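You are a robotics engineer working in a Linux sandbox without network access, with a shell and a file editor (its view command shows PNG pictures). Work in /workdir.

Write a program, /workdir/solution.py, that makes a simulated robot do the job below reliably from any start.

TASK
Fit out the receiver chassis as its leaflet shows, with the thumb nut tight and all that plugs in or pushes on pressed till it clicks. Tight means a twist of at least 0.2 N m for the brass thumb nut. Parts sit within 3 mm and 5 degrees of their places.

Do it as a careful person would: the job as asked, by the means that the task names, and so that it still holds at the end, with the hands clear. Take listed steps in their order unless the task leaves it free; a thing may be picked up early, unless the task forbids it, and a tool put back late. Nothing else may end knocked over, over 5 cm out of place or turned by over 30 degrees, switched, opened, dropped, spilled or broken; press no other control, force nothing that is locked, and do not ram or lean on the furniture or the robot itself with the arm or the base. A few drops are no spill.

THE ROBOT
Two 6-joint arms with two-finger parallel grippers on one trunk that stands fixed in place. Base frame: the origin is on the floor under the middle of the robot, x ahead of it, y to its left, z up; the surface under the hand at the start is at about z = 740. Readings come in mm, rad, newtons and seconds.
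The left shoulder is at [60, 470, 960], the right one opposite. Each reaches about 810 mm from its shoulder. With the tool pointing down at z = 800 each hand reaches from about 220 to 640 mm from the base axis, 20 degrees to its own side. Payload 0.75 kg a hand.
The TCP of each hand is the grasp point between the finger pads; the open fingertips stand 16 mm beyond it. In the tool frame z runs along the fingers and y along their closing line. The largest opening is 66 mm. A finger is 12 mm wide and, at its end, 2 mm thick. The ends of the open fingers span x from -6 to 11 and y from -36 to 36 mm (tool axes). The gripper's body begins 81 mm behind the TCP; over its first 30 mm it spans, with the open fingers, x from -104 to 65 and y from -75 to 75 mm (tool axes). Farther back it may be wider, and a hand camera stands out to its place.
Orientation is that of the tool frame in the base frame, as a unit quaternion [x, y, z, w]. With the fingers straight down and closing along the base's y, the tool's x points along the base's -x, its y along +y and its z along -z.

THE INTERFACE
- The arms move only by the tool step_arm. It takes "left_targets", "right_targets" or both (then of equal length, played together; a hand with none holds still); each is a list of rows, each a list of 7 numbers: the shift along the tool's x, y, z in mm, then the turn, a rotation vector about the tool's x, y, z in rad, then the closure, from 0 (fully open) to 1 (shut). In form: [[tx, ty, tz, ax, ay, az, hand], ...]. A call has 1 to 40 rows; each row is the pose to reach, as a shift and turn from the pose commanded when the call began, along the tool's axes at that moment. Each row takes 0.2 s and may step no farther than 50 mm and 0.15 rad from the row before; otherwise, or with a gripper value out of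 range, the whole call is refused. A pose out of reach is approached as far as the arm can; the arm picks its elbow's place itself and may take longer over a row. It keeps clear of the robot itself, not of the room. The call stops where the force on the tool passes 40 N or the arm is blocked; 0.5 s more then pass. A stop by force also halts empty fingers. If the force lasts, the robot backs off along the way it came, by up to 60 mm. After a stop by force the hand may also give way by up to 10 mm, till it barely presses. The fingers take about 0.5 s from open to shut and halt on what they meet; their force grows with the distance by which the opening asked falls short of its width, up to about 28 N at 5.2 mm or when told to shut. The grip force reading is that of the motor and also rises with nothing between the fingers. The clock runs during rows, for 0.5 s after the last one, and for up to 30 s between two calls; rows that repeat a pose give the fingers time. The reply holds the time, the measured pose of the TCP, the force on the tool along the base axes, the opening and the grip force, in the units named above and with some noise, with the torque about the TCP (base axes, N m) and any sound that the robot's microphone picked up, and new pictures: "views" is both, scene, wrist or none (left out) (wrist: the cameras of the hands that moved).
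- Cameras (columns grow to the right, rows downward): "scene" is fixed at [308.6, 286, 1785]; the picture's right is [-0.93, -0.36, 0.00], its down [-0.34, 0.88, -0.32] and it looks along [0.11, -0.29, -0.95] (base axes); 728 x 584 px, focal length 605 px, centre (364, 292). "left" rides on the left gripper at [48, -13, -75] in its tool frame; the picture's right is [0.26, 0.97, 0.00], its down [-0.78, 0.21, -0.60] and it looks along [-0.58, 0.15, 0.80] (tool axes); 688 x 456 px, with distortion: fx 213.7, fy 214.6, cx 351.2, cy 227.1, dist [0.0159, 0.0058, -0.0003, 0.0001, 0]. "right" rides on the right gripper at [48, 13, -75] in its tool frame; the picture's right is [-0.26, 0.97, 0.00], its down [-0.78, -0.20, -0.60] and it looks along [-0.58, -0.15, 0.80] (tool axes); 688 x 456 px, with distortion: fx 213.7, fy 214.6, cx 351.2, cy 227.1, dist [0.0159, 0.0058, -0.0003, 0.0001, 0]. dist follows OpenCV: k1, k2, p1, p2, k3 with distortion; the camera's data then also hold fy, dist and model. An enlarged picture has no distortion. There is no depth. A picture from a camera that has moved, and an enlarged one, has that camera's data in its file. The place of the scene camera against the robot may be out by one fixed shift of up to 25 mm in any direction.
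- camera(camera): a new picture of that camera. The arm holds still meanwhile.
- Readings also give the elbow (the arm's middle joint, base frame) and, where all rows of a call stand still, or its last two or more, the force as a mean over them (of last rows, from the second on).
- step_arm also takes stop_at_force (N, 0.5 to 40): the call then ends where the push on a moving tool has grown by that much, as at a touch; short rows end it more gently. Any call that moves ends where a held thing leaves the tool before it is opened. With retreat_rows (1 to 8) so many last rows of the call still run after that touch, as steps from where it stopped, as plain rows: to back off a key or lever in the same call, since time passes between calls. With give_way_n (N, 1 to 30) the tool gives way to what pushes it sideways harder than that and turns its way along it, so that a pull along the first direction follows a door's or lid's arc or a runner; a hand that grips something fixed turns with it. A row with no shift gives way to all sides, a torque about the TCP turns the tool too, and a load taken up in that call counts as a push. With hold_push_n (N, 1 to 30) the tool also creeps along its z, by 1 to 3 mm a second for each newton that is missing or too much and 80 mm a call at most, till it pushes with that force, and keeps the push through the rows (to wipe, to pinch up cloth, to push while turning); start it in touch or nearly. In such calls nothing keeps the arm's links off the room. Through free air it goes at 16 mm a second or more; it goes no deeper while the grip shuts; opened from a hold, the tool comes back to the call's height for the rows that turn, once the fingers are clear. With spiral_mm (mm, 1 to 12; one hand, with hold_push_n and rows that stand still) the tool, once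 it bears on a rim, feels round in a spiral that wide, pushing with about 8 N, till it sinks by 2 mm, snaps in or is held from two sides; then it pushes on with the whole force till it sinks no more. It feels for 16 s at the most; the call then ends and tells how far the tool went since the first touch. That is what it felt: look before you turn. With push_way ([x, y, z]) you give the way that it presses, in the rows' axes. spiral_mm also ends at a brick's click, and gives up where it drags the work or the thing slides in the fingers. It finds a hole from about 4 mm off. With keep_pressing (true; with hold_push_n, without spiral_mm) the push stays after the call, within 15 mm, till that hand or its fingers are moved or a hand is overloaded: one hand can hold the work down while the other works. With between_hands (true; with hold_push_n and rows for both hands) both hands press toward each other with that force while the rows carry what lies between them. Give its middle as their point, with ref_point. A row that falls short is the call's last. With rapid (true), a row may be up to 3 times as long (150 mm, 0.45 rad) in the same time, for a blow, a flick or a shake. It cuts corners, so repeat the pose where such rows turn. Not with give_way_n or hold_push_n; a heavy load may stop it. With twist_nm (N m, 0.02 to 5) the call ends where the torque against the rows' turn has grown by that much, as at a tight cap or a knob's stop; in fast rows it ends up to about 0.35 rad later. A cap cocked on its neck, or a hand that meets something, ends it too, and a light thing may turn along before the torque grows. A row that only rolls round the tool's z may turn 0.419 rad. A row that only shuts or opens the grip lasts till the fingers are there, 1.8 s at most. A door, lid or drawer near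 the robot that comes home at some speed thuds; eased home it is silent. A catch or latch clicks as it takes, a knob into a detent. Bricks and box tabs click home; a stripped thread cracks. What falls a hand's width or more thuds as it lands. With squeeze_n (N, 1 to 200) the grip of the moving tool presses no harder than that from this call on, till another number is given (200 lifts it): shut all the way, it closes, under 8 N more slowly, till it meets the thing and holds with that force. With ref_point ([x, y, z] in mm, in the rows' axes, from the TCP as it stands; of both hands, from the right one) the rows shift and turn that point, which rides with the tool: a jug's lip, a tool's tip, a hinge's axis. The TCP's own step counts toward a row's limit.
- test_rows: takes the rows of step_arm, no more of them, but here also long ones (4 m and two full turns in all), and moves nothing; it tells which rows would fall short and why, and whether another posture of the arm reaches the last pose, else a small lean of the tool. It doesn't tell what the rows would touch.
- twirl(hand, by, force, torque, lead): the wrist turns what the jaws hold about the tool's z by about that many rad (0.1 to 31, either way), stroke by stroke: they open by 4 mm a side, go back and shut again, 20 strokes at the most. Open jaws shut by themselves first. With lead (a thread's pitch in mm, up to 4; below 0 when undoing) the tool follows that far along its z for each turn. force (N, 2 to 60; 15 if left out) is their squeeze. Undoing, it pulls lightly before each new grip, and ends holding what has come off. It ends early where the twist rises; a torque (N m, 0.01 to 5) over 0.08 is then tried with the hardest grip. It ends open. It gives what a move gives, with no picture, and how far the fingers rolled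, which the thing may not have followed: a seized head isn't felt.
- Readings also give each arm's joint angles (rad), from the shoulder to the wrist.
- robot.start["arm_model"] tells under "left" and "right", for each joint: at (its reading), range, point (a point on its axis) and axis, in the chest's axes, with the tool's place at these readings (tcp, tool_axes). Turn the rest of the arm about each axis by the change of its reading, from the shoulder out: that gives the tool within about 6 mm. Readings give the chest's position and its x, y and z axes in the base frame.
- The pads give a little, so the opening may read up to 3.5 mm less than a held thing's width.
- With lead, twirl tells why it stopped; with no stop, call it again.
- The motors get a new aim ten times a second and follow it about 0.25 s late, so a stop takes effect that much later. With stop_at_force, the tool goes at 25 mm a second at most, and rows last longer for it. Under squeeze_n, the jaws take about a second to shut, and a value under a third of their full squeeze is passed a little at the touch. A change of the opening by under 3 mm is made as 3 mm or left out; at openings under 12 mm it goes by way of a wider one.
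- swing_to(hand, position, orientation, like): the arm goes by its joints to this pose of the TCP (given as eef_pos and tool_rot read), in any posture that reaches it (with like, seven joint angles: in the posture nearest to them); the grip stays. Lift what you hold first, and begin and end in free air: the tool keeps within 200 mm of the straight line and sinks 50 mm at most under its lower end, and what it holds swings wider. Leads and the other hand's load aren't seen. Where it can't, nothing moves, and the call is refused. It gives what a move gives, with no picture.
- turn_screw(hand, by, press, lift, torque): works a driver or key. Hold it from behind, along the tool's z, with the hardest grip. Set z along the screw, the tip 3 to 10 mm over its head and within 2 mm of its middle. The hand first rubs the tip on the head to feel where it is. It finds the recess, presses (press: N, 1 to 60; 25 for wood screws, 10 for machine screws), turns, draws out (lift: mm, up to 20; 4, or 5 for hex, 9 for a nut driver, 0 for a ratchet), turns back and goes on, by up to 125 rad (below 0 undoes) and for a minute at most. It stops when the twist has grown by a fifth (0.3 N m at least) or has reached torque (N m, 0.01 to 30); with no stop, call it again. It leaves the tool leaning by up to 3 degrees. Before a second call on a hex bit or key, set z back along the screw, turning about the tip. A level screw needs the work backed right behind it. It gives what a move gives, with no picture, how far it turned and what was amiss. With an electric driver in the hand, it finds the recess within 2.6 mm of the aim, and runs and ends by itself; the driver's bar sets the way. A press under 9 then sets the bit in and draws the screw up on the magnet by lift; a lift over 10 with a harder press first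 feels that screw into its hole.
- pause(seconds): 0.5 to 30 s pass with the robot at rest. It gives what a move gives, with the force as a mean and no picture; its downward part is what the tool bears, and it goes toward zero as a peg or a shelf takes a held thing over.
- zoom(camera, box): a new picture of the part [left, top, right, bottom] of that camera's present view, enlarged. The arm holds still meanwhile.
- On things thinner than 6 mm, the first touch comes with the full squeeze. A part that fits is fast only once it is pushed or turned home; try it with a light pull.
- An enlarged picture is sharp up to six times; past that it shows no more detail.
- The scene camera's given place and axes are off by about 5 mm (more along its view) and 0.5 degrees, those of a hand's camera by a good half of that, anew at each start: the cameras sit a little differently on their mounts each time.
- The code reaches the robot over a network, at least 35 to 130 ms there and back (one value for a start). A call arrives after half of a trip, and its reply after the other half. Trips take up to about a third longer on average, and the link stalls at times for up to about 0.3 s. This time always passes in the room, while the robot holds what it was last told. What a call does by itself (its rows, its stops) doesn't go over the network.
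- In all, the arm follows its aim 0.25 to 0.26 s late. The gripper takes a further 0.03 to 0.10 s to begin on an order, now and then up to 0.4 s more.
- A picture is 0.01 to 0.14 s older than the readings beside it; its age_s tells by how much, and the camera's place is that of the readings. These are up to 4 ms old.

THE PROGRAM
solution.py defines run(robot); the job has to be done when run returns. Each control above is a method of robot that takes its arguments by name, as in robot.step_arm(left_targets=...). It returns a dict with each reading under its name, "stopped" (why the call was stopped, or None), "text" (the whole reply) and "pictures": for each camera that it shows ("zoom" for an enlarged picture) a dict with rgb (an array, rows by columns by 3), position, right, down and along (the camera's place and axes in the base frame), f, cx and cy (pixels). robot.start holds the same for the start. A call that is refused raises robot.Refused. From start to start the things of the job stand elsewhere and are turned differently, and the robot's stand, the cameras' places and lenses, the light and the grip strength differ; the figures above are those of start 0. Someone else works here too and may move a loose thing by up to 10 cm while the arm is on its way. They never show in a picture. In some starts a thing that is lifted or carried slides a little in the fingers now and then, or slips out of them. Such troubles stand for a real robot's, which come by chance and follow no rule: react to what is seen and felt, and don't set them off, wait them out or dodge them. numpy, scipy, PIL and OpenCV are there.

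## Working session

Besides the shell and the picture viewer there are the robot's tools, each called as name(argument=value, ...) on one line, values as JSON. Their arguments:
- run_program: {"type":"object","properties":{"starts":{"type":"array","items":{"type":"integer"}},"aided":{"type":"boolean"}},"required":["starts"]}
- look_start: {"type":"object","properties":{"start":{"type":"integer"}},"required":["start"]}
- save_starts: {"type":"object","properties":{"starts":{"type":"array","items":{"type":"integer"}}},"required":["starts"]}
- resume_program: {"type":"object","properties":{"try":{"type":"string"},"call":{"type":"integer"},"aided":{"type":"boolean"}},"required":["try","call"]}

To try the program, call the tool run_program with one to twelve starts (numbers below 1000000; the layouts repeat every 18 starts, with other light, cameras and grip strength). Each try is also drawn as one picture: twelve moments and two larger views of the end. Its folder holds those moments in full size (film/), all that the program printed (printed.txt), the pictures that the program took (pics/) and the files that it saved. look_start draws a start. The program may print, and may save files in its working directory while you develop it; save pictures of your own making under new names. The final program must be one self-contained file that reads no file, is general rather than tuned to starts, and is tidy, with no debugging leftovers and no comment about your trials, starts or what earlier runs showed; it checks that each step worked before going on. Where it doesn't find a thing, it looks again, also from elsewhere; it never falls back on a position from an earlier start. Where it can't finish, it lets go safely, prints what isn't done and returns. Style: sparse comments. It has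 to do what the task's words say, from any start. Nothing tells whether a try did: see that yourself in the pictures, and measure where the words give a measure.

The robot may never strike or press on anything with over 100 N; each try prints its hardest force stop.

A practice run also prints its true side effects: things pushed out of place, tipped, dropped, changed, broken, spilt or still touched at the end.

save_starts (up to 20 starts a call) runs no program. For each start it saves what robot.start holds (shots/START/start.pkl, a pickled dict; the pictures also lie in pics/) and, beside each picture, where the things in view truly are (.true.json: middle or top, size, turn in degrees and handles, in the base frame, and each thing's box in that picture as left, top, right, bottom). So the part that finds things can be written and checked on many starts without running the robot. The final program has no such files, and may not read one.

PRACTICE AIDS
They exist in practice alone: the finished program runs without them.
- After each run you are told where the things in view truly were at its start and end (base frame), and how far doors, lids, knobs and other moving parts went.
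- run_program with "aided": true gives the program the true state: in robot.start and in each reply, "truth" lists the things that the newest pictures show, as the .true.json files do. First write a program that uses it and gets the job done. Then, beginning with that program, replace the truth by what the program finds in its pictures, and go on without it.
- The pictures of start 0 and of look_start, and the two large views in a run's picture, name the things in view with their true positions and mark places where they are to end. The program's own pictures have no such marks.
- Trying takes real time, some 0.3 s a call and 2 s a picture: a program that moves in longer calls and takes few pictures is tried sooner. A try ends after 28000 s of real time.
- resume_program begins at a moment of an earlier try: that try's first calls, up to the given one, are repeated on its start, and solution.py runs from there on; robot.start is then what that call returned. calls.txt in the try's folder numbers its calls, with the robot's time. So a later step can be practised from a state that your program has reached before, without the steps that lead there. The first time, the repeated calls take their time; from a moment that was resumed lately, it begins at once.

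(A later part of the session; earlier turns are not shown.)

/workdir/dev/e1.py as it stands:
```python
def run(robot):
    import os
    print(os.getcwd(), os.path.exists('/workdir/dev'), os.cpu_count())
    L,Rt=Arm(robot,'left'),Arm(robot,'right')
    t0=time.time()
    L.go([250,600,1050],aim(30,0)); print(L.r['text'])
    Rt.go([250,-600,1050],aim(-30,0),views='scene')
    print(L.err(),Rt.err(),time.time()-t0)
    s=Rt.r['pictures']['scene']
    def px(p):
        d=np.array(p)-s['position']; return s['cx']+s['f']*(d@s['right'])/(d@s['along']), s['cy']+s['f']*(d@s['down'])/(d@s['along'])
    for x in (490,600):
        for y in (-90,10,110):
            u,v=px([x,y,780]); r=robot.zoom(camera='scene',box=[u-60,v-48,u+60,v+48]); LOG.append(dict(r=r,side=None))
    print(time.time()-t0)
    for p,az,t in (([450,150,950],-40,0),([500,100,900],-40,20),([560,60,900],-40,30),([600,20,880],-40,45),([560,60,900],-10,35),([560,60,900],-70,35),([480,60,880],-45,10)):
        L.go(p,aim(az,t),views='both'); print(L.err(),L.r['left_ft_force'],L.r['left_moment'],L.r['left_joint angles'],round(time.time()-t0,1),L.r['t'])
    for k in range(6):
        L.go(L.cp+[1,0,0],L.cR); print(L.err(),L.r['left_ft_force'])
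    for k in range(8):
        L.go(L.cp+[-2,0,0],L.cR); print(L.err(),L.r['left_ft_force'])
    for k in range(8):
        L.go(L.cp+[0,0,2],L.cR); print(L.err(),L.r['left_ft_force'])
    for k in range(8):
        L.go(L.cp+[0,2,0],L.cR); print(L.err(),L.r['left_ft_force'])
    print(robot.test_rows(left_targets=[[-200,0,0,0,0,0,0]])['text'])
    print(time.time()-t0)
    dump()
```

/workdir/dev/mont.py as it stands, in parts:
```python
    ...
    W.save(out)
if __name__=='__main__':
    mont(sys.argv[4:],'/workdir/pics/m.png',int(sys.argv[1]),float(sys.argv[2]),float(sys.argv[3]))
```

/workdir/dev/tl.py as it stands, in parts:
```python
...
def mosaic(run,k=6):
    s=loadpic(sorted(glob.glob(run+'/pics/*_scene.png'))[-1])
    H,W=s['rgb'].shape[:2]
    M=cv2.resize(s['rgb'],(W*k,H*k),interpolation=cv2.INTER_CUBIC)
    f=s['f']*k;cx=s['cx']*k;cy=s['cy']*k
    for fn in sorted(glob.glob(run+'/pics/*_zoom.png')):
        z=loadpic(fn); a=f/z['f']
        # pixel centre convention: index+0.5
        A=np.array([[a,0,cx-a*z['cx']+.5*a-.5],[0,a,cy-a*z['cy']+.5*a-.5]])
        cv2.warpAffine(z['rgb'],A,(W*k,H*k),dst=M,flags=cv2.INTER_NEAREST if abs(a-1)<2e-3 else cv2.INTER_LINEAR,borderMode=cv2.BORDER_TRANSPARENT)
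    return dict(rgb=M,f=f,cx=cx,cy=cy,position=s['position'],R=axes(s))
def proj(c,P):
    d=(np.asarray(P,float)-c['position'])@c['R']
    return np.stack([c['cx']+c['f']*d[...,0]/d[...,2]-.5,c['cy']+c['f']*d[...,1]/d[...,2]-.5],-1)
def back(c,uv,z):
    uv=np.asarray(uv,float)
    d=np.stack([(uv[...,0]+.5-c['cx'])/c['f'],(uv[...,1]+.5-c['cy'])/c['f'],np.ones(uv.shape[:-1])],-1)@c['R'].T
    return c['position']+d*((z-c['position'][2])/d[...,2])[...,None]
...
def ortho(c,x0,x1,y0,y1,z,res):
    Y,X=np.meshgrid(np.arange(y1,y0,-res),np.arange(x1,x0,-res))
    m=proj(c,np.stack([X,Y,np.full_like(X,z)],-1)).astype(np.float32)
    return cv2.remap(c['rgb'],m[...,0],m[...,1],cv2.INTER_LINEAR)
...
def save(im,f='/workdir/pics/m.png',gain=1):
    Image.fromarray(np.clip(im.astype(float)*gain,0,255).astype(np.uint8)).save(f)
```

View /workdir/pics/m.png

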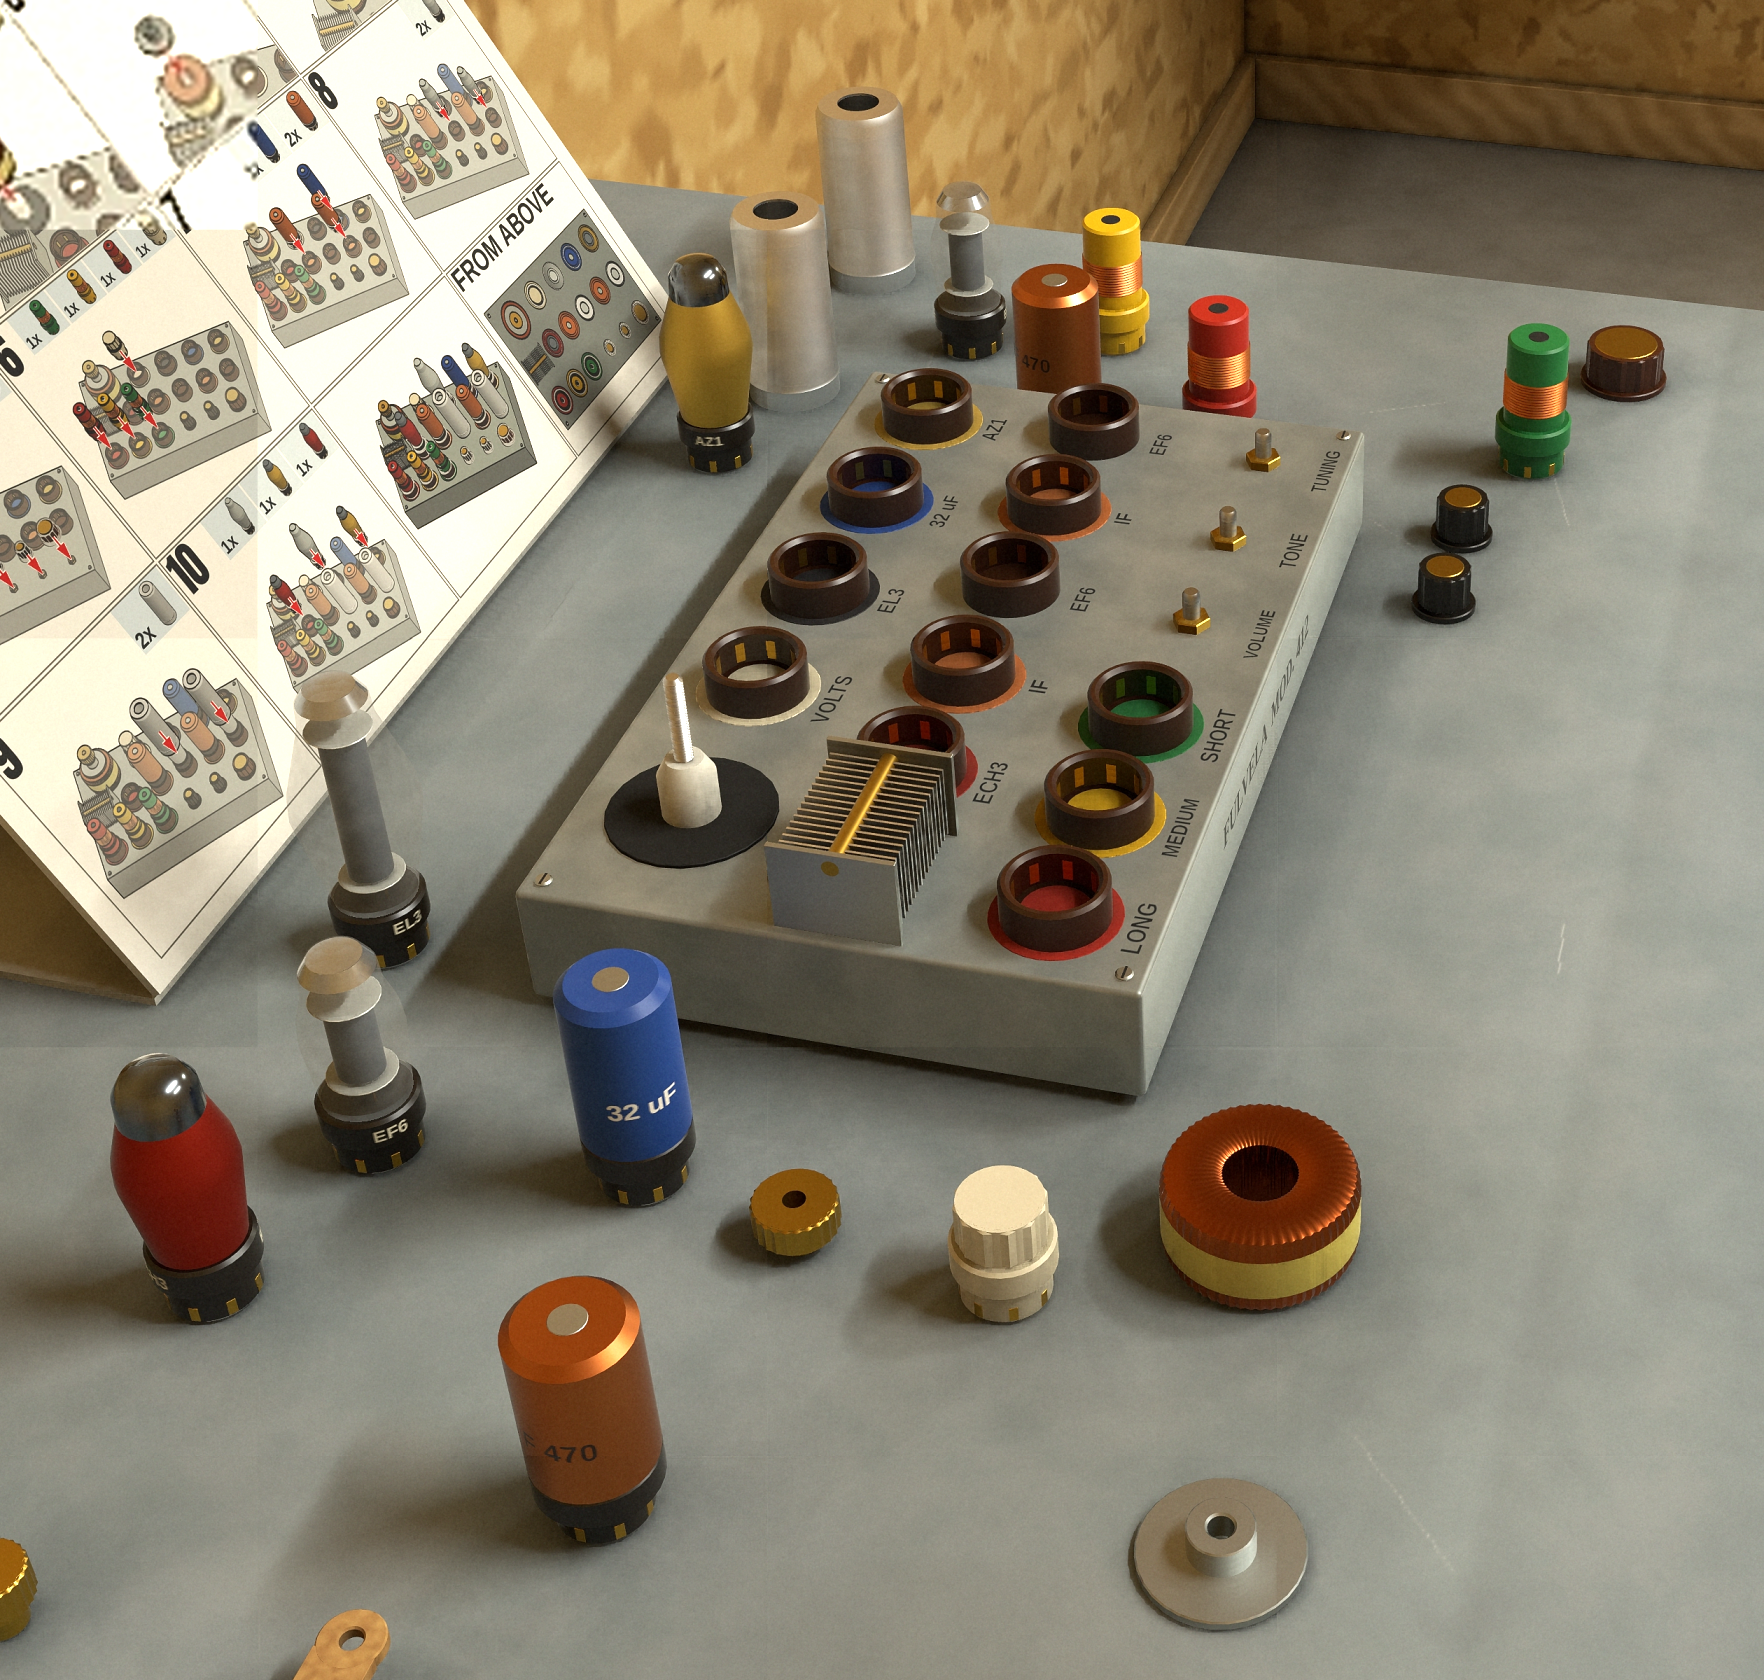

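View /workdir/pics/m2.png

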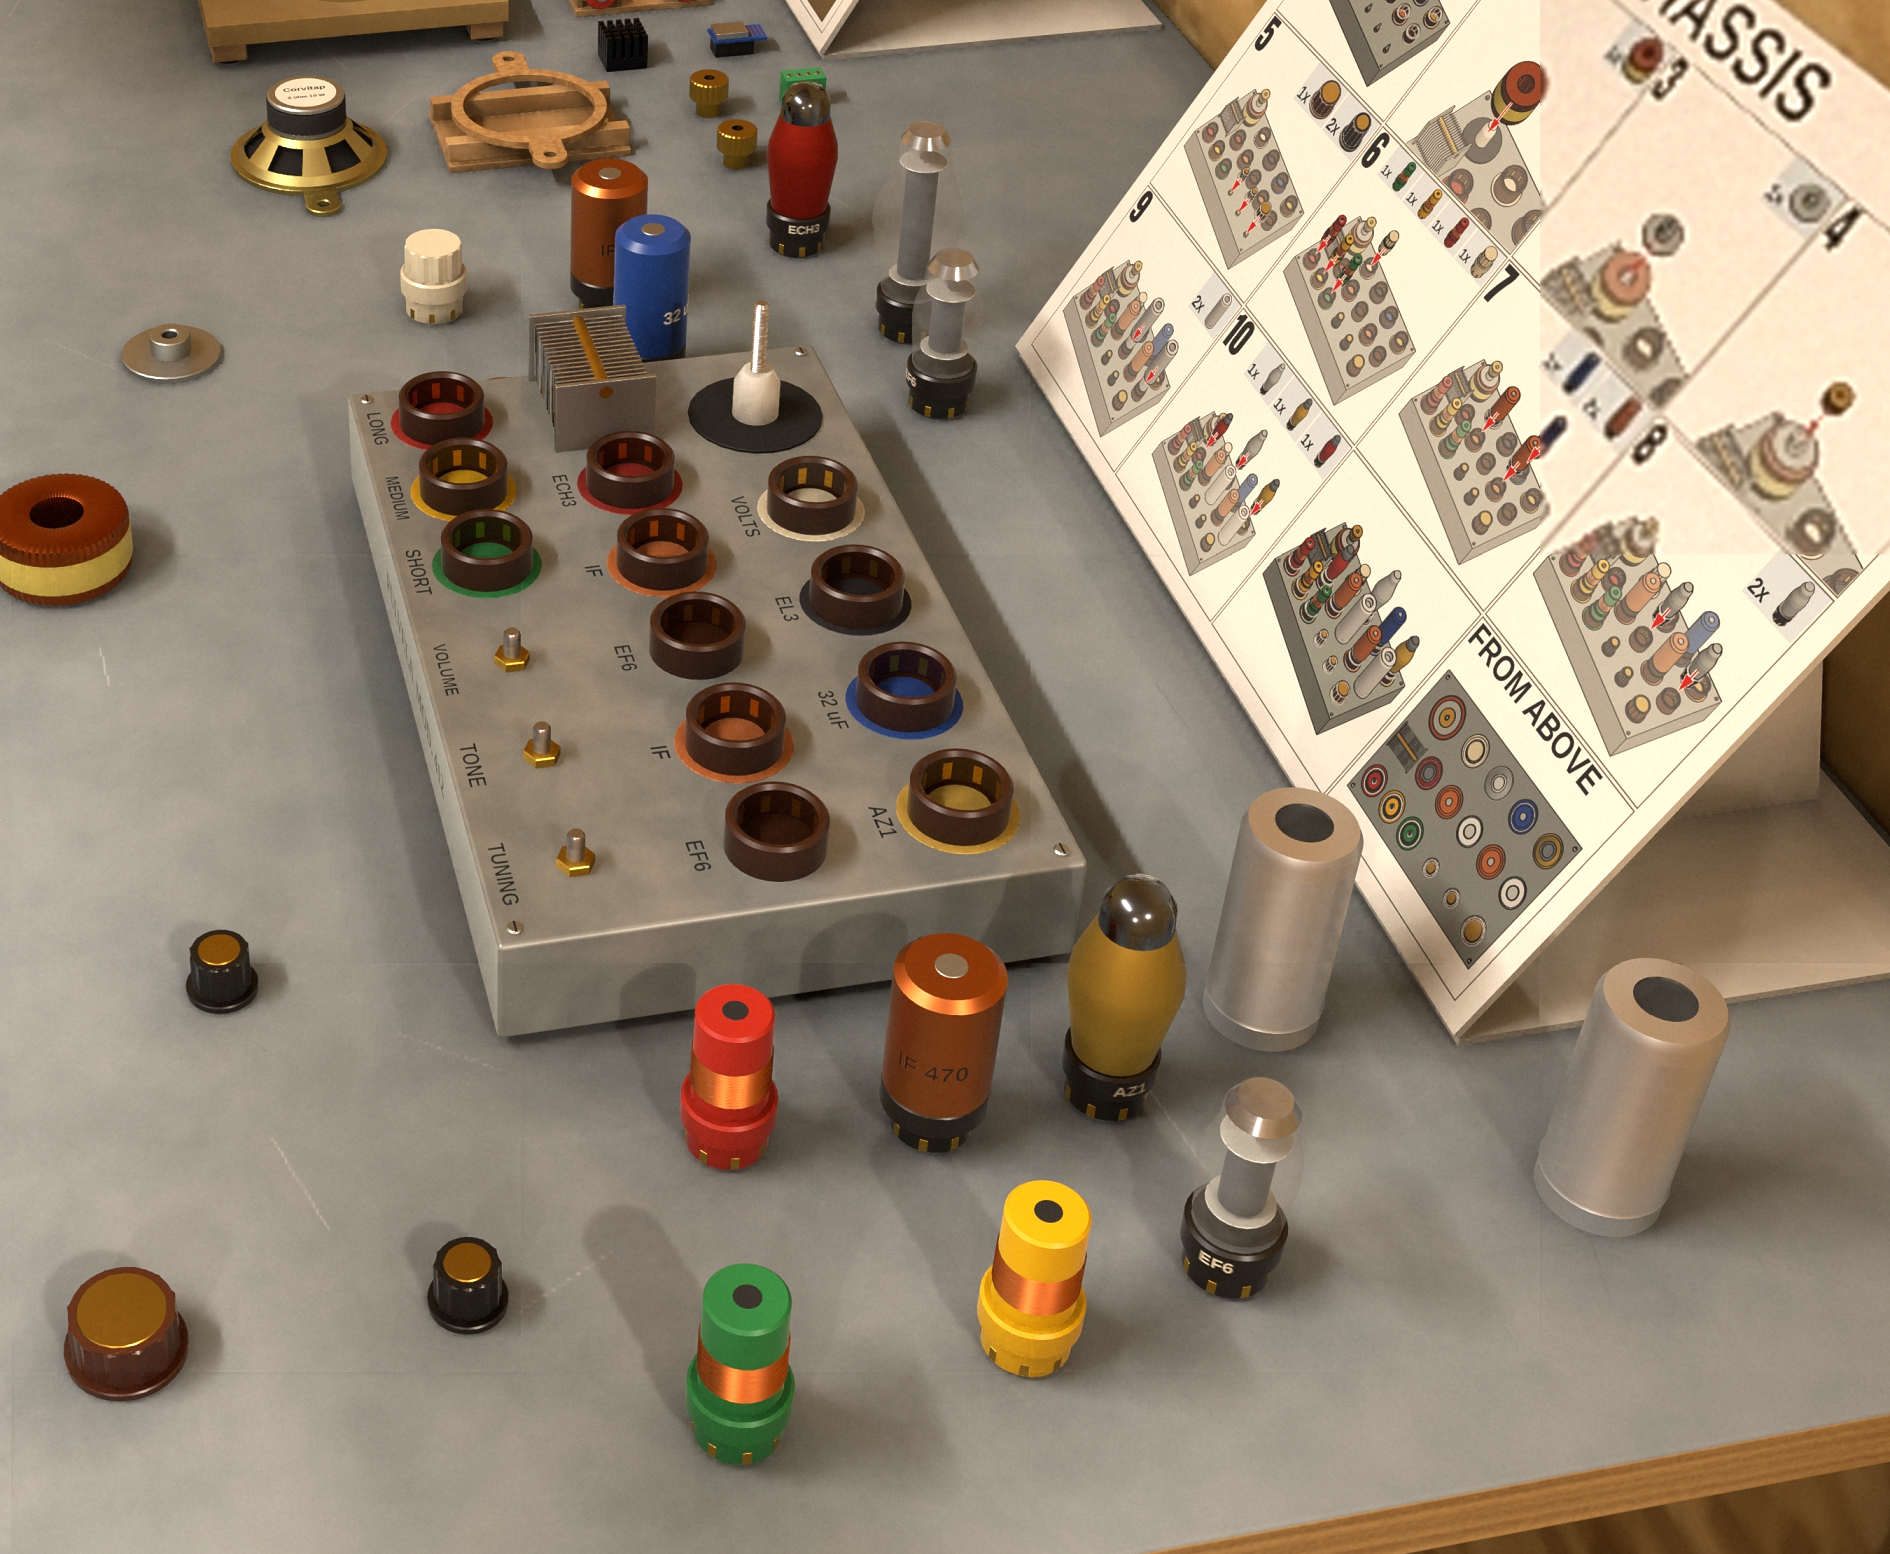

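```bash
cd /workdir; cat > dev/cal0.py <<'E'
import sys; sys.path.insert(0,'/workdir/dev')
from tl import *
from scipy.optimize import least_squares
from scipy.spatial.transform import Rotation as Rot
D={13:((60,140),[(1539,336,390,-201,798),(1220,309,516,-194,798),(1111,219,578,-257,798),(1054,280,579,-180,810),(567,1319,543,352,810),(610,978,579,242,816),(794,1198,527,254,755),(1000,1199,464,259,776),(1220,1526,385,331,752),(1448,566,406,-95,758),(1464,497,408,-143,758),(1626,342,362,-275,758),(775,208,697,-188,823)]),
8:((240,160),[(747,1296,484,-390,798),(1048,1211,573,-379,798),(735,1010,508,-288,798),(951,965,572,-294,810),(610,174,580,198,810),(652,229,585,137,816),(170,333,381,197,752),(222,949,361,-192,758),(467,1262,417,-333,758),(124,1309,318,-330,758),(1304,823,694,-269,823),(433,245,502,211,776)])}
C={}
def mp(n,uv): return (np.array(uv,float)+.5)/.7-.5+np.array(D[n][0])*6
for n,(o,pts) in D.items():
    c=mosaic(f'/workdir/runs/005_start{n}'); pts=np.array(pts,float)
    def cam(x): return dict(c,position=c['position']+x[:3],R=Rot.from_rotvec(x[3:]).as_matrix()@c['R'])
    r=least_squares(lambda x:(proj(cam(x),pts[:,2:])-mp(n,pts[:,:2])).ravel(),np.zeros(6))
    if __name__=='__main__': print(n,r.x[:3].round(1),np.degrees(r.x[3:]).round(2),r.fun.std())
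    C[n]=cam(r.x)
if __name__=='__main__':
    # chassis: top corners, bottom corners
    for n,top,bot in ((13,(1142,993),(1145,1095)),(13,(517,893),(535,993)),(8,(499,949),(503,1035)),(8,(1084,866),(1077,950))):
        for zb in (740,742,743,744):
            b=back(C[n],mp(n,bot),zb); zs=np.arange(760,790,.1)
            e=[np.linalg.norm(proj(C[n],[b[0],b[1],z])-mp(n,top)) for z in zs]
            print(n,zb,b.round(1),zs[np.argmin(e)].round(1),end=' | ')
        print()
    # side views on the plane through each part's axis
    ims=[]
    L=[(13,400,225),(13,385,331),(13,527,254),(8,417,-333),(8,318,-330),(13,464,259),(8,484,-390),(13,543,352),(13,579,242),(8,641,-364)]
    def side(n,x,y,w=64,h=112,res=.2):
        c=C[n]; p=np.array([x,y,740.]); a=p-c['position']; a[2]=0; a/=np.linalg.norm(a); r=np.array([a[1],-a[0],0])
        u,v=np.meshgrid(np.arange(-w/2,w/2,res),np.arange(h-14,-14,-res))
        m=proj(c,p+u[...,None]*r+v[...,None]*np.array([0,0,1.])).astype(np.float32)
        im=np.clip(cv2.remap(c['rgb'],m[...,0],m[...,1],cv2.INTER_CUBIC)*1.5,0,255).astype(np.uint8)
        for z in range(0,100,10):
            yy=int((h-14-z)/res); cv2.line(im,(0,yy),(12,yy),(0,255,255)); cv2.putText(im,str(z),(14,yy+4),0,.4,(0,255,255)); cv2.line(im,(int(w/2/res)-4,yy),(int(w/2/res)+4,yy),(0,255,255))
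        return im
    ims=[side(*l) for l in L]
    save(np.vstack([np.hstack(ims[:5])[250:],np.hstack(ims[5:])]))
E
python3 dev/cal0.py
```

```text
13 [ 0.6 -0.3 -5. ] [ 0.12  0.32 -0.49] 1.3264298237308303
8 [  4.2   3.  -15.2] [-0.22  0.05 -0.1 ] 1.0898705961273127
13 740 [446.7 177.4 740. ] 781.1 | 13 742 [446.1 179.3 742. ] 783.0 | 13 743 [445.8 180.3 743. ] 783.9 | 13 744 [445.5 181.3 744. ] 784.8 | 
13 740 [642.9 178.2 740. ] 780.7 | 13 742 [641.7 180.1 742. ] 782.6 | 13 743 [641.1 181.1 743. ] 783.5 | 13 744 [640.5 182.1 744. ] 784.4 | 
8 740 [ 447.6 -231.3  740. ] 779.4 | 8 742 [ 447.2 -233.1  742. ] 781.3 | 8 743 [ 447.1 -234.   743. ] 782.2 | 8 744 [ 446.9 -234.9  744. ] 783.2 | 
8 740 [ 644.8 -231.5  740. ] 778.2 | 8 742 [ 643.8 -233.4  742. ] 780.1 | 8 743 [ 643.3 -234.3  743. ] 781.1 | 8 744 [ 642.9 -235.2  744. ] 782.0 | 
```

View /workdir/pics/m.png

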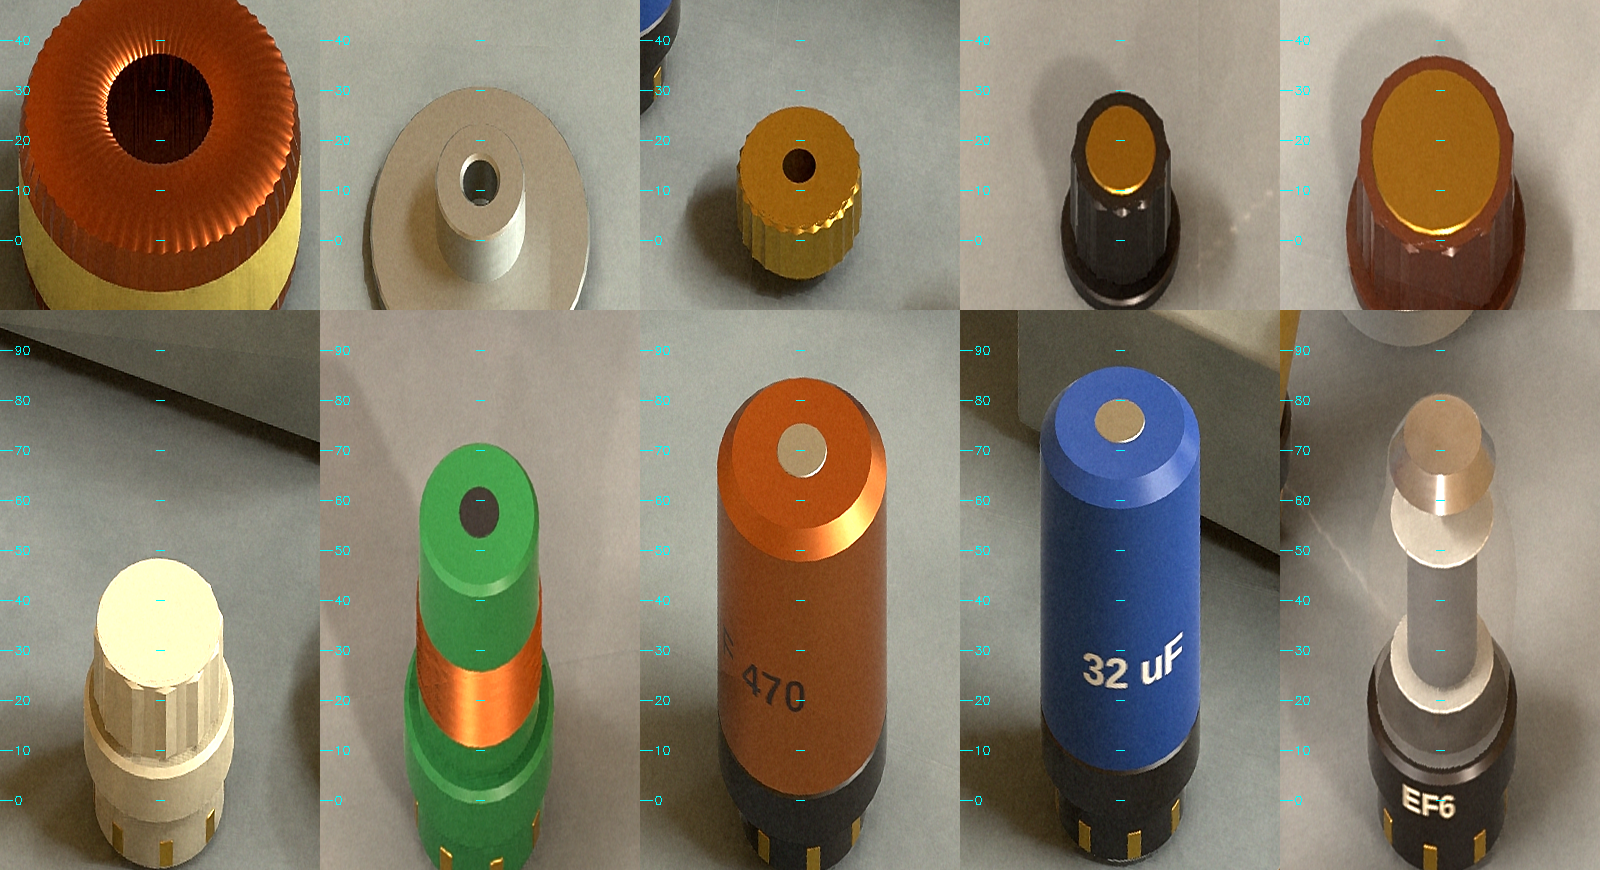

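```bash
cd /workdir; cat > /tmp/a.py <<'E'
import sys; sys.path.insert(0,'/workdir/dev')
from cal0 import *
def grid(im,x1,y1,res):
    im=np.clip(im*1.4,0,255).astype(np.uint8)
    for y in range(-300,300,20):
        u=int(round((y1-y)/res)); cv2.line(im,(u,0),(u,8),(0,255,255)); cv2.putText(im,str(y),(u-12,20),0,.35,(0,255,255))
    for x in range(400,700,20):
        v=int(round((x1-x)/res)); cv2.line(im,(0,v),(8,v),(0,255,255)); cv2.putText(im,str(x),(10,v+4),0,.35,(0,255,255))
    return im
a=grid(ortho(C[13],430,660,-160,200,784,.25),660,200,.25)
save(a)
E
python3 /tmp/a.py
```

```text
(no output)
```

View /workdir/pics/m.png

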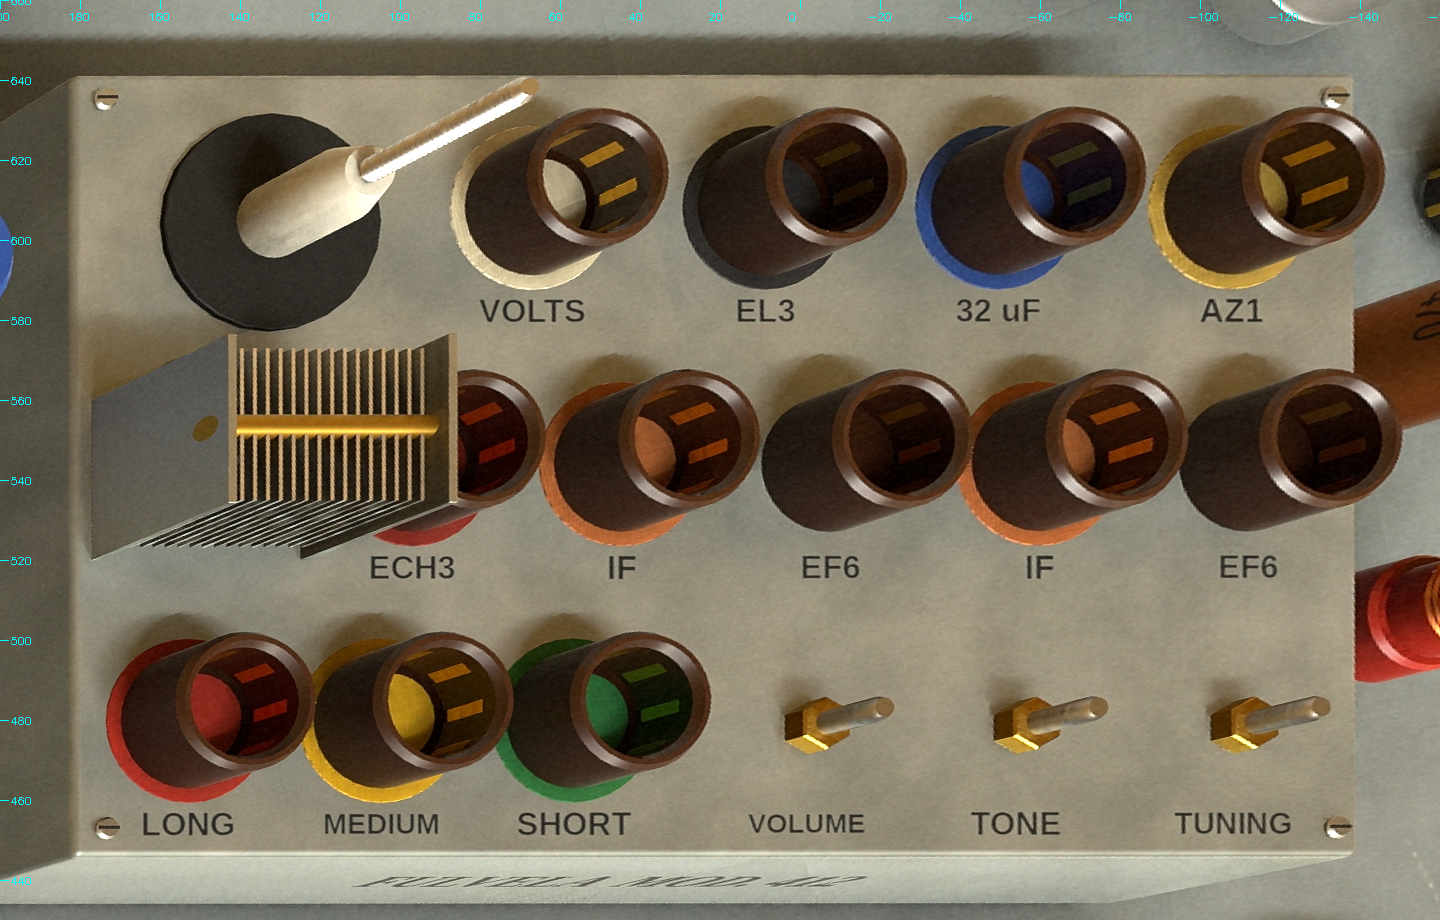

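```bash
mkdir -p /workdir/src; cd /workdir; cat > src/a_head.py <<'E'
"""Fits out the receiver chassis as its leaflet shows."""
import cv2
import numpy as np
from scipy.spatial.transform import Rotation

UP = np.array([0.0, 0.0, 1.0])
TABLE = 740.0


def turn(vector):
    return Rotation.from_rotvec(vector).as_matrix()


def turn_of(matrix):
    return Rotation.from_matrix(matrix).as_rotvec()


def unit(v):
    return v / np.maximum(np.linalg.norm(v, axis=-1, keepdims=True), 1e-9)


def norm(v):
    return float(np.linalg.norm(v))


def pose(position=(0, 0, 0), axes=None):
    T = np.eye(4)
    T[:3, 3] = position
    if axes is not None:
        T[:3, :3] = axes
    return T


def inverse(T):
    return pose(-T[:3, :3].T @ T[:3, 3], T[:3, :3].T)


def apply(T, points):
    return np.asarray(points, float) @ T[:3, :3].T + T[:3, 3]


def nudged(T, twist):
    """T shifted by twist[:3] and turned about its own origin by twist[3:]."""
    return pose(T[:3, 3] + twist[:3], turn(twist[3:]) @ T[:3, :3])


def gap(A, B):
    """The twist that takes B to A."""
    return np.r_[A[:3, 3] - B[:3, 3], turn_of(A[:3, :3] @ B[:3, :3].T)]


E
cat > src/b_shapes.py <<'E'
# ---------------------------------------------------------------- shapes

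GREY = (128, 128, 128)


def shaded(colour, upward):
    return np.asarray(colour, float) * (0.72 + 0.28 * np.clip(upward, -0.5, 1))[..., None]


class Round:
    """A solid of revolution. Rows are (radius, height, colour of the band that ends there)."""

    def __init__(self, *rows):
        self.r = np.array([row[0] for row in rows], float)
        self.z = np.array([row[1] for row in rows], float)
        self.colour = np.array([row[2] for row in rows[1:]], float)
        self.height, self.radius = self.z.max(), self.r.max()
        self.middle = np.array([0, 0, (self.height + self.z.min()) / 2])
        self.reach = np.hypot(self.radius, self.height - self.middle[2]) + 0.1

    def hit(self, eye, rays):
        dr, dz = np.diff(self.r), np.diff(self.z)
        flat = np.abs(dz) < 1e-6
        slope = dr / np.where(flat, 1, dz)
        dx, dy, dh = rays[:, :1], rays[:, 1:2], rays[:, 2:]
        r_eye = self.r[:-1] + slope * (eye[2] - self.z[:-1])
        a = dx * dx + dy * dy - (slope * dh) ** 2
        b = eye[0] * dx + eye[1] * dy - r_eye * slope * dh
        c = eye[0] ** 2 + eye[1] ** 2 - r_eye ** 2
        with np.errstate(all="ignore"):
            t = (-b - np.sign(dz) * np.sqrt(b * b - a * c)) / a
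            share = (eye[2] + t * dh - self.z[:-1]) / dz
            tf = (self.z[:-1][flat] - eye[2]) / dh
            t[:, flat] = tf
            share[:, flat] = (np.hypot(eye[0] + tf * dx, eye[1] + tf * dy) - self.r[:-1][flat]) / dr[flat]
            t = np.where((share >= 0) & (share <= 1) & (t > 0), t, np.inf)
        band = t.argmin(1)
        return t[np.arange(len(t)), band], shaded(self.colour, -dr / np.hypot(dr, dz))[band]

    def edges(self, eye, spacing):
        """Points and tangents along the rims and the outline, and the profile place of each."""
        points, tangents, places = [], [], []
        for i, (r, z) in enumerate(zip(self.r, self.z)):
            n = int(np.clip(2 * np.pi * r / spacing, 8, 72)) if r else 0
            a = (np.arange(n) + 0.37 * i) * 2 * np.pi / max(n, 1)
            points.append(np.c_[r * np.cos(a), r * np.sin(a), np.full(n, z)])
            tangents.append(np.c_[-np.sin(a), np.cos(a), np.zeros(n)])
            places.append(np.full(n, float(i)))
        far, side = np.hypot(eye[0], eye[1]), np.arctan2(eye[1], eye[0])
        for i, (dr, dz) in enumerate(zip(np.diff(self.r), np.diff(self.z))):
            r_eye = self.r[i] + dr / dz * (eye[2] - self.z[i]) if dz > 1.5 else np.inf
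            if abs(r_eye) >= far:
                continue
            n = int(np.clip(dz / spacing, 1, 20))
            s = (np.arange(n) + 0.5) / n
            for a in side + np.arccos(r_eye / far) * np.array([-1, 1]):
                r = self.r[i] + s * dr
                points.append(np.c_[r * np.cos(a), r * np.sin(a), self.z[i] + s * dz])
                tangents.append(np.tile(unit(np.array([dr * np.cos(a), dr * np.sin(a), dz])), (n, 1)))
                places.append(i + s)
        return np.vstack(points), np.vstack(tangents), np.concatenate(places)


class Block:
    """A convex solid round its corners; lines are the edges that count in a picture."""

    def __init__(self, corners, colour, lines=()):
        self.corners, self.colour, self.lines = np.array(corners, float), colour, np.array(lines, float)
        self.planes = np.unique(ConvexHull(self.corners).equations.round(6), axis=0)
        self.middle = (self.corners.min(0) + self.corners.max(0)) / 2
        self.reach = np.linalg.norm(self.corners - self.middle, axis=1).max()

    def hit(self, eye, rays):
        rate = rays @ self.planes[:, :3].T
        t = -(self.planes[:, :3] @ eye + self.planes[:, 3]) / np.where(rate == 0, 1e-12, rate)
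        enter = np.where(rate < 0, t, -np.inf)
        first, last = enter.max(1), np.where(rate >= 0, t, np.inf).min(1)
        colours = shaded(self.colour, self.planes[:, 2])[enter.argmax(1)]
        return np.where((first < last) & (first > 0), first, np.inf), colours

    def edges(self, eye, spacing):
        points, tangents = [np.zeros((0, 3))], [np.zeros((0, 3))]
        for a, b in self.lines:
            n = int(np.clip(norm(b - a) / spacing / 2, 2, 40))
            points.append(a + np.outer((np.arange(n) + 0.5) / n, b - a))
            tangents.append(np.tile(unit(b - a), (n, 1)))
        points = np.vstack(points)
        return points, np.vstack(tangents), np.zeros(len(points))


def box(x, y, z):
    return [(a, b, c) for a in x for b in y for c in z]


class Body:
    """A shape at a place. Its doubt holds the spreads of its shift (mm) and its lean (rad)."""

    def __init__(self, kind, shape, place, doubt=None):
        self.kind, self.shape, self.place, self.doubt = kind, shape, place, doubt

    @property
    def foot(self):
        return self.place[:3, 3]


def cast(eye, rays, bodies):
    """Depth, colour and body number of what each ray meets first."""
    depth = np.full(len(rays), 1e4)
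    colour = np.tile(np.array(GREY, float), (len(rays), 1))
    owner = np.full(len(rays), -1)
    for number, body in enumerate(bodies):
        to_middle = apply(body.place, body.shape.middle) - eye
        along = rays @ to_middle
        near = np.flatnonzero((to_middle @ to_middle - along ** 2 < body.shape.reach ** 2)
                              & (along > -body.shape.reach) & (along - body.shape.reach < depth))
        if len(near):
            axes = body.place[:3, :3]
            t, c = body.shape.hit((eye - body.foot) @ axes, rays[near] @ axes)
            first = t < depth[near]
            near = near[first]
            depth[near], colour[near], owner[near] = t[first], c[first], number
    return depth, colour, owner


E
sed -i 's/^from scipy.spatial.transform import Rotation/from scipy.spatial import ConvexHull\nfrom scipy.spatial.transform import Rotation/' src/a_head.py
cat > src/c_models.py <<'E'
# ---------------------------------------------------------------- the kit

BLACK, BROWN, CREAM, STEEL = (48, 46, 48), (78, 54, 50), (205, 195, 180), (142, 140, 142)
RED, YELLOW, GREEN, BLUE = (165, 35, 38), (190, 155, 35), (45, 125, 70), (45, 80, 170)
COPPER, BRASS, DECK_GREY = (175, 85, 40), (150, 110, 35), (132, 128, 126)

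DECK = 44.0
SOCKETS = {
    "long": (-64, 131.5, RED), "medium": (-64, 83, YELLOW), "short": (-64, 35, GREEN),
    "ECH3": (0, 75.5, (130, 40, 42)), "IF1": (0, 23, (165, 95, 60)), "EF1": (0, -29, None),
    "IF2": (0, -81.5, (165, 95, 60)), "EF2": (0, -133.5, None),
    "volts": (64, 45.5, (185, 175, 160)), "EL3": (64, -12.8, BLACK), "32uF": (64, -71, BLUE),
    "AZ1": (64, -129.3, (160, 135, 65)),
}
SHAFTS = {"volume": (-65, -23.3), "tone": (-65, -75.5), "tuning": (-65, -130)}
POST = (60.5, 111.0)


def socket_shape(ring):
    start = [(20.5, 0, ring), (20.5, 0.2, ring), (17, 0.2, ring)] if ring else [(17, 0, BROWN)]
    return Round(*start, (17, 12, BROWN), (15, 12, BROWN), (13.5, 10.5, BROWN), (13.5, 1, (50, 32, 28)),
                 (11.5, 1, (50, 32, 28)), (0, 1, ring or BROWN))


def chassis_bodies(place):
    """The bare chassis; place is the middle of its deck."""
    x, y = 97.5, 160.0
    rim = [(-x, -y, 0), (x, -y, 0), (x, y, 0), (-x, y, 0)]
    post = Round((27.3, 0, BLACK), (27.3, 1, BLACK), (9, 1, BLACK), (9, 20, CREAM), (6.5, 24, CREAM),
                 (3, 24, CREAM), (3, 52, STEEL), (2, 53, STEEL), (0, 53, STEEL))
    shaft = Round((6, 0, BRASS), (6, 3, BRASS), (3, 3, BRASS), (3, 13, STEEL), (2, 14, STEEL), (0, 14, STEEL))
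    bodies = [Body("deck", Block(box((-x, x), (-y, y), (-40, 0)), DECK_GREY, list(zip(rim, rim[1:] + rim[:1]))), place),
              Body("vanes", Block(box((-23.5, 16.5), (102.5, 155.5), (0, 31)), (110, 108, 108)), place),
              Body("post", post, place @ pose((*POST, 0)))]
    bodies += [Body(name, socket_shape(s[2]), place @ pose((*s[:2], 0))) for name, s in SOCKETS.items()]
    return bodies + [Body(name, shaft, place @ pose((*s, 0))) for name, s in SHAFTS.items()]


E
cat > src/d_fit.py <<'E'
# ---------------------------------------------------------------- fitting shapes to pictures

class View:
    """A picture with its lens. Camera axes are right, down and along."""

    def __init__(self, picture):
        self.rgb = cv2.GaussianBlur(np.asarray(picture["rgb"], np.float32), (0, 0), 0.7)
        self.f = np.array([picture["f"], picture.get("fy") or picture["f"]], float)
        self.centre = np.array([picture["cx"], picture["cy"]], float) - 0.5
        self.dist = np.zeros(5) if picture.get("dist") is None else np.asarray(picture["dist"], float)
        self.size = np.array(self.rgb.shape[1::-1])
        u, _, v = np.linalg.svd(np.column_stack([picture["right"], picture["down"], picture["along"]]))
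        self.given = pose(picture["position"], u @ v)

    def pixels(self, points):
        xy = points[..., :2] / np.maximum(points[..., 2:], 1e-3)
        x, y = xy[..., 0], xy[..., 1]
        k1, k2, p1, p2, k3 = self.dist
        r2 = np.minimum(x * x + y * y, 5.0)
        bent = xy * (1 + r2 * (k1 + r2 * (k2 + r2 * k3)))[..., None]
        bent += np.stack([2 * p1 * x * y + p2 * (r2 + 2 * x * x), p1 * (r2 + 2 * y * y) + 2 * p2 * x * y], -1)
        return bent * self.f + self.centre

    def rays(self, pixels):
        ray = np.concatenate([(pixels - self.centre) / self.f, np.ones(pixels.shape[:-1] + (1,))], -1)
        for _ in range(8 if self.dist.any() else 0):
            ray[..., :2] += 0.8 * (pixels - self.pixels(ray)) / self.f
        return unit(ray)

    def slopes(self, points):
        """How the pixels change with the points: (n, 2, 3)."""
        return np.stack([self.pixels(points + d) - self.pixels(points - d) for d in 0.05 * np.eye(3)], -1) / 0.1

    def shows(self, points, margin=3):
        pixels = self.pixels(points)
        return (points[..., 2] > 15) & ((pixels > margin) & (pixels < self.size - 1 - margin)).all(-1)

    def sample(self, pixels):
        grid = pixels.reshape(len(pixels), -1, 2).astype(np.float32)
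        values = cv2.remap(self.rgb, grid, None, cv2.INTER_LINEAR, borderMode=cv2.BORDER_REPLICATE)
        return values.reshape(pixels.shape[:-1] + (3,))


class Outline:
    """The edges of the chosen bodies that a view should show, with the change of colour across each."""

    def __init__(self, view, camera, bodies, chosen, spacing=5.0):
        eye, to_camera = camera[:3, 3], inverse(camera)
        parts = [[np.zeros((0, 3))], [np.zeros((0, 3))], [np.zeros(0)], [np.zeros(0, int)]]
        for number in chosen:
            body = bodies[number]
            middle = apply(to_camera @ body.place, body.shape.middle)
            span = body.shape.reach / max(middle[2], 1) * view.f[0] * 2
            if middle[2] < -body.shape.reach or (middle[2] > body.shape.reach and not view.shows(middle, -span)):
                continue
            local, tangent, place = body.shape.edges(apply(inverse(body.place), eye), spacing * norm(middle) / view.f[0])
            for store, values in zip(parts, (local, tangent @ body.place[:3, :3].T, place, np.full(len(local), number))):
                store.append(values)
        local, tangent, place, owner = (np.concatenate(p) for p in parts)
        self.view, self.local, self.profile, self.owner = view, local, place, owner
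        points = apply(to_camera, self.world(bodies))
        keep = np.flatnonzero(view.shows(points))
        points, slopes = points[keep], view.slopes(points[keep])
        way = unit(np.einsum("nij,nj->ni", slopes, tangent[keep] @ camera[:3, :3]))
        normal = np.c_[-way[:, 1], way[:, 0]]
        across = np.einsum("nij,nj->ni", np.linalg.pinv(slopes), normal)

        def look(index, offset):
            both = np.vstack([points[index] + offset * across[index], points[index] - offset * across[index]])
            return [v.reshape(2, len(index), *v.shape[1:]) for v in cast(eye, unit(both) @ camera[:3, :3].T, bodies)]

        seen = np.arange(len(keep))
        seen = seen[look(seen, 0.1)[0].max(0) > np.linalg.norm(points, axis=1) - 0.3]
        depth, colour, hit = look(seen, 1.3)
        step = colour[0] - colour[1]
        strong = np.linalg.norm(step, axis=1) > 28
        distance = np.linalg.norm(points[seen], axis=1)
        brink = (hit[0] != hit[1]) & (depth.max(0) > distance + 8)
        good = (strong | brink) & (depth.min(0) > distance - 8)
        self.step = np.where(strong[:, None], unit(step), 0)[good]
        self.normal = normal[seen[good]]
        keep = keep[seen[good]]
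        self.local, self.profile, self.owner = local[keep], place[keep], owner[keep]

    def world(self, bodies):
        places = np.array([body.place for body in bodies])[self.owner]
        return np.einsum("nij,nj->ni", places[:, :3, :3], self.local) + places[:, :3, 3]

    def strength(self, pixels, offsets):
        """How much the picture looks like each edge, at these offsets along its normal."""
        along = np.c_[self.normal[:, 1], -self.normal[:, 0]][:, None]
        grid = pixels[:, None] + offsets[None, :, None] * self.normal[:, None]
        half = 0.8 * self.normal[:, None]
        change = sum(self.view.sample(grid + k * along + half) - self.view.sample(grid + k * along - half)
                     for k in (-1.5, 0, 1.5)) / 3
        size = np.linalg.norm(change, axis=-1)
        match = np.einsum("nsc,nc->ns", change, self.step)
        return np.where(self.step.any(1)[:, None], 1.6 * match - 0.6 * size, 0.7 * size)

    def measure(self, pixels, reach):
        """Offset to the likeliest edge within reach, and the trust in it."""
        pitch = max(0.5, reach / 16)
        offsets = np.arange(-reach - pitch, reach + 1.5 * pitch, pitch)
        s = self.strength(pixels, offsets)
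        peak = (s[:, 1:-1] >= s[:, :-2]) & (s[:, 1:-1] > s[:, 2:]) & (s[:, 1:-1] > 3)
        worth = np.where(peak, s[:, 1:-1] / (np.abs(s[:, 1:-1]) + 12), 0)
        best = (worth * np.exp(-1.0 * (offsets[1:-1] / reach) ** 2)).argmax(1)
        rows = np.arange(len(s))
        a, b, c = s[rows, best], s[rows, best + 1], s[rows, best + 2]
        fine = np.clip(0.5 * (a - c) / np.minimum(a - 2 * b + c, -1e-6), -0.5, 0.5)
        return offsets[best + 1] + fine * pitch, worth[rows, best]


E
cat > dev/build.sh <<'E'
cd /workdir; cat src/*.py > dev/sol.py
E
sh dev/build.sh
cat > dev/mfit.py <<'E'
# dev: bundle fit of chassis model over scene mosaics
import sys; sys.path.insert(0,'/workdir/dev')
from tl import *
from sol import *
def mview(c,scale=1):
    R=c['R']; return View(dict(rgb=c['rgb'],f=c['f'],cx=c['cx'],cy=c['cy'],position=c['position'],right=R[:,0],down=R[:,1],along=R[:,2]))
def draw(view,camera,bodies,chosen=None,sc=1,gain=1.3,spacing=5,meas=None):
    o=Outline(view,camera,bodies,range(len(bodies)) if chosen is None else chosen,spacing)
    im=np.clip(view.rgb*gain,0,255).astype(np.uint8)
    if sc!=1: im=cv2.resize(im,None,fx=sc,fy=sc,interpolation=cv2.INTER_CUBIC)
    px=view.pixels(apply(inverse(camera),o.world(bodies)))
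    for p,s in zip((px+.5)*sc-.5,o.step): cv2.circle(im,(int(p[0]*16),int(p[1]*16)),12,(0,255,255) if s.any() else (255,0,255),-1,cv2.LINE_AA,4)
    return im,px
def camfit(view,camera,bodies,chosen,reaches):
    for reach in reaches:
        o=Outline(view,camera,bodies,chosen)
        for it in range(3):
            X=o.world(bodies); P=apply(inverse(camera),X); px=view.pixels(P)
            r,w=o.measure(px,reach)
            g=np.einsum('ni,nij->nj',o.normal,view.slopes(P))@camera[:3,:3].T
            J=-np.c_[g,np.cross(X-camera[:3,3],g)]
            d=np.zeros(6)
            for k in range(5):
                W=w/(1+((r-J@d)/(reach/3))**2)**2
                d=np.linalg.solve(J.T@(J*W[:,None])+1e-6*np.eye(6),J.T@(W*r))
            camera=nudged(camera,d)
    return camera,o,r-J@d,w,g
E
cat > /tmp/a.py <<'E'
import sys; sys.path.insert(0,'/workdir/dev')
from cal0 import C
from mfit import *
import time
B=chassis_bodies(pose((544,21.5,784)))
v=mview(C[13]); t=time.time()
cam,o,r,w,g=camfit(v,v.given,B,range(len(B)),(6,3)); print(time.time()-t,len(r),gap(cam,v.given),np.median(np.abs(r[w>0])))
im,px=draw(v,cam,B)
x0,y0=(px.min(0)-20).astype(int);x1,y1=(px.max(0)+20).astype(int)
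save(im[y0:y1,x0:x1])
E
python3 /tmp/a.py
```

```text
0.25476694107055664 3874 [ 9.08671788e-01 -6.20874692e-01 -8.80809961e-01 -8.81614026e-05
 -4.22994669e-04 -1.36958277e-03] 0.8781106846080491
```

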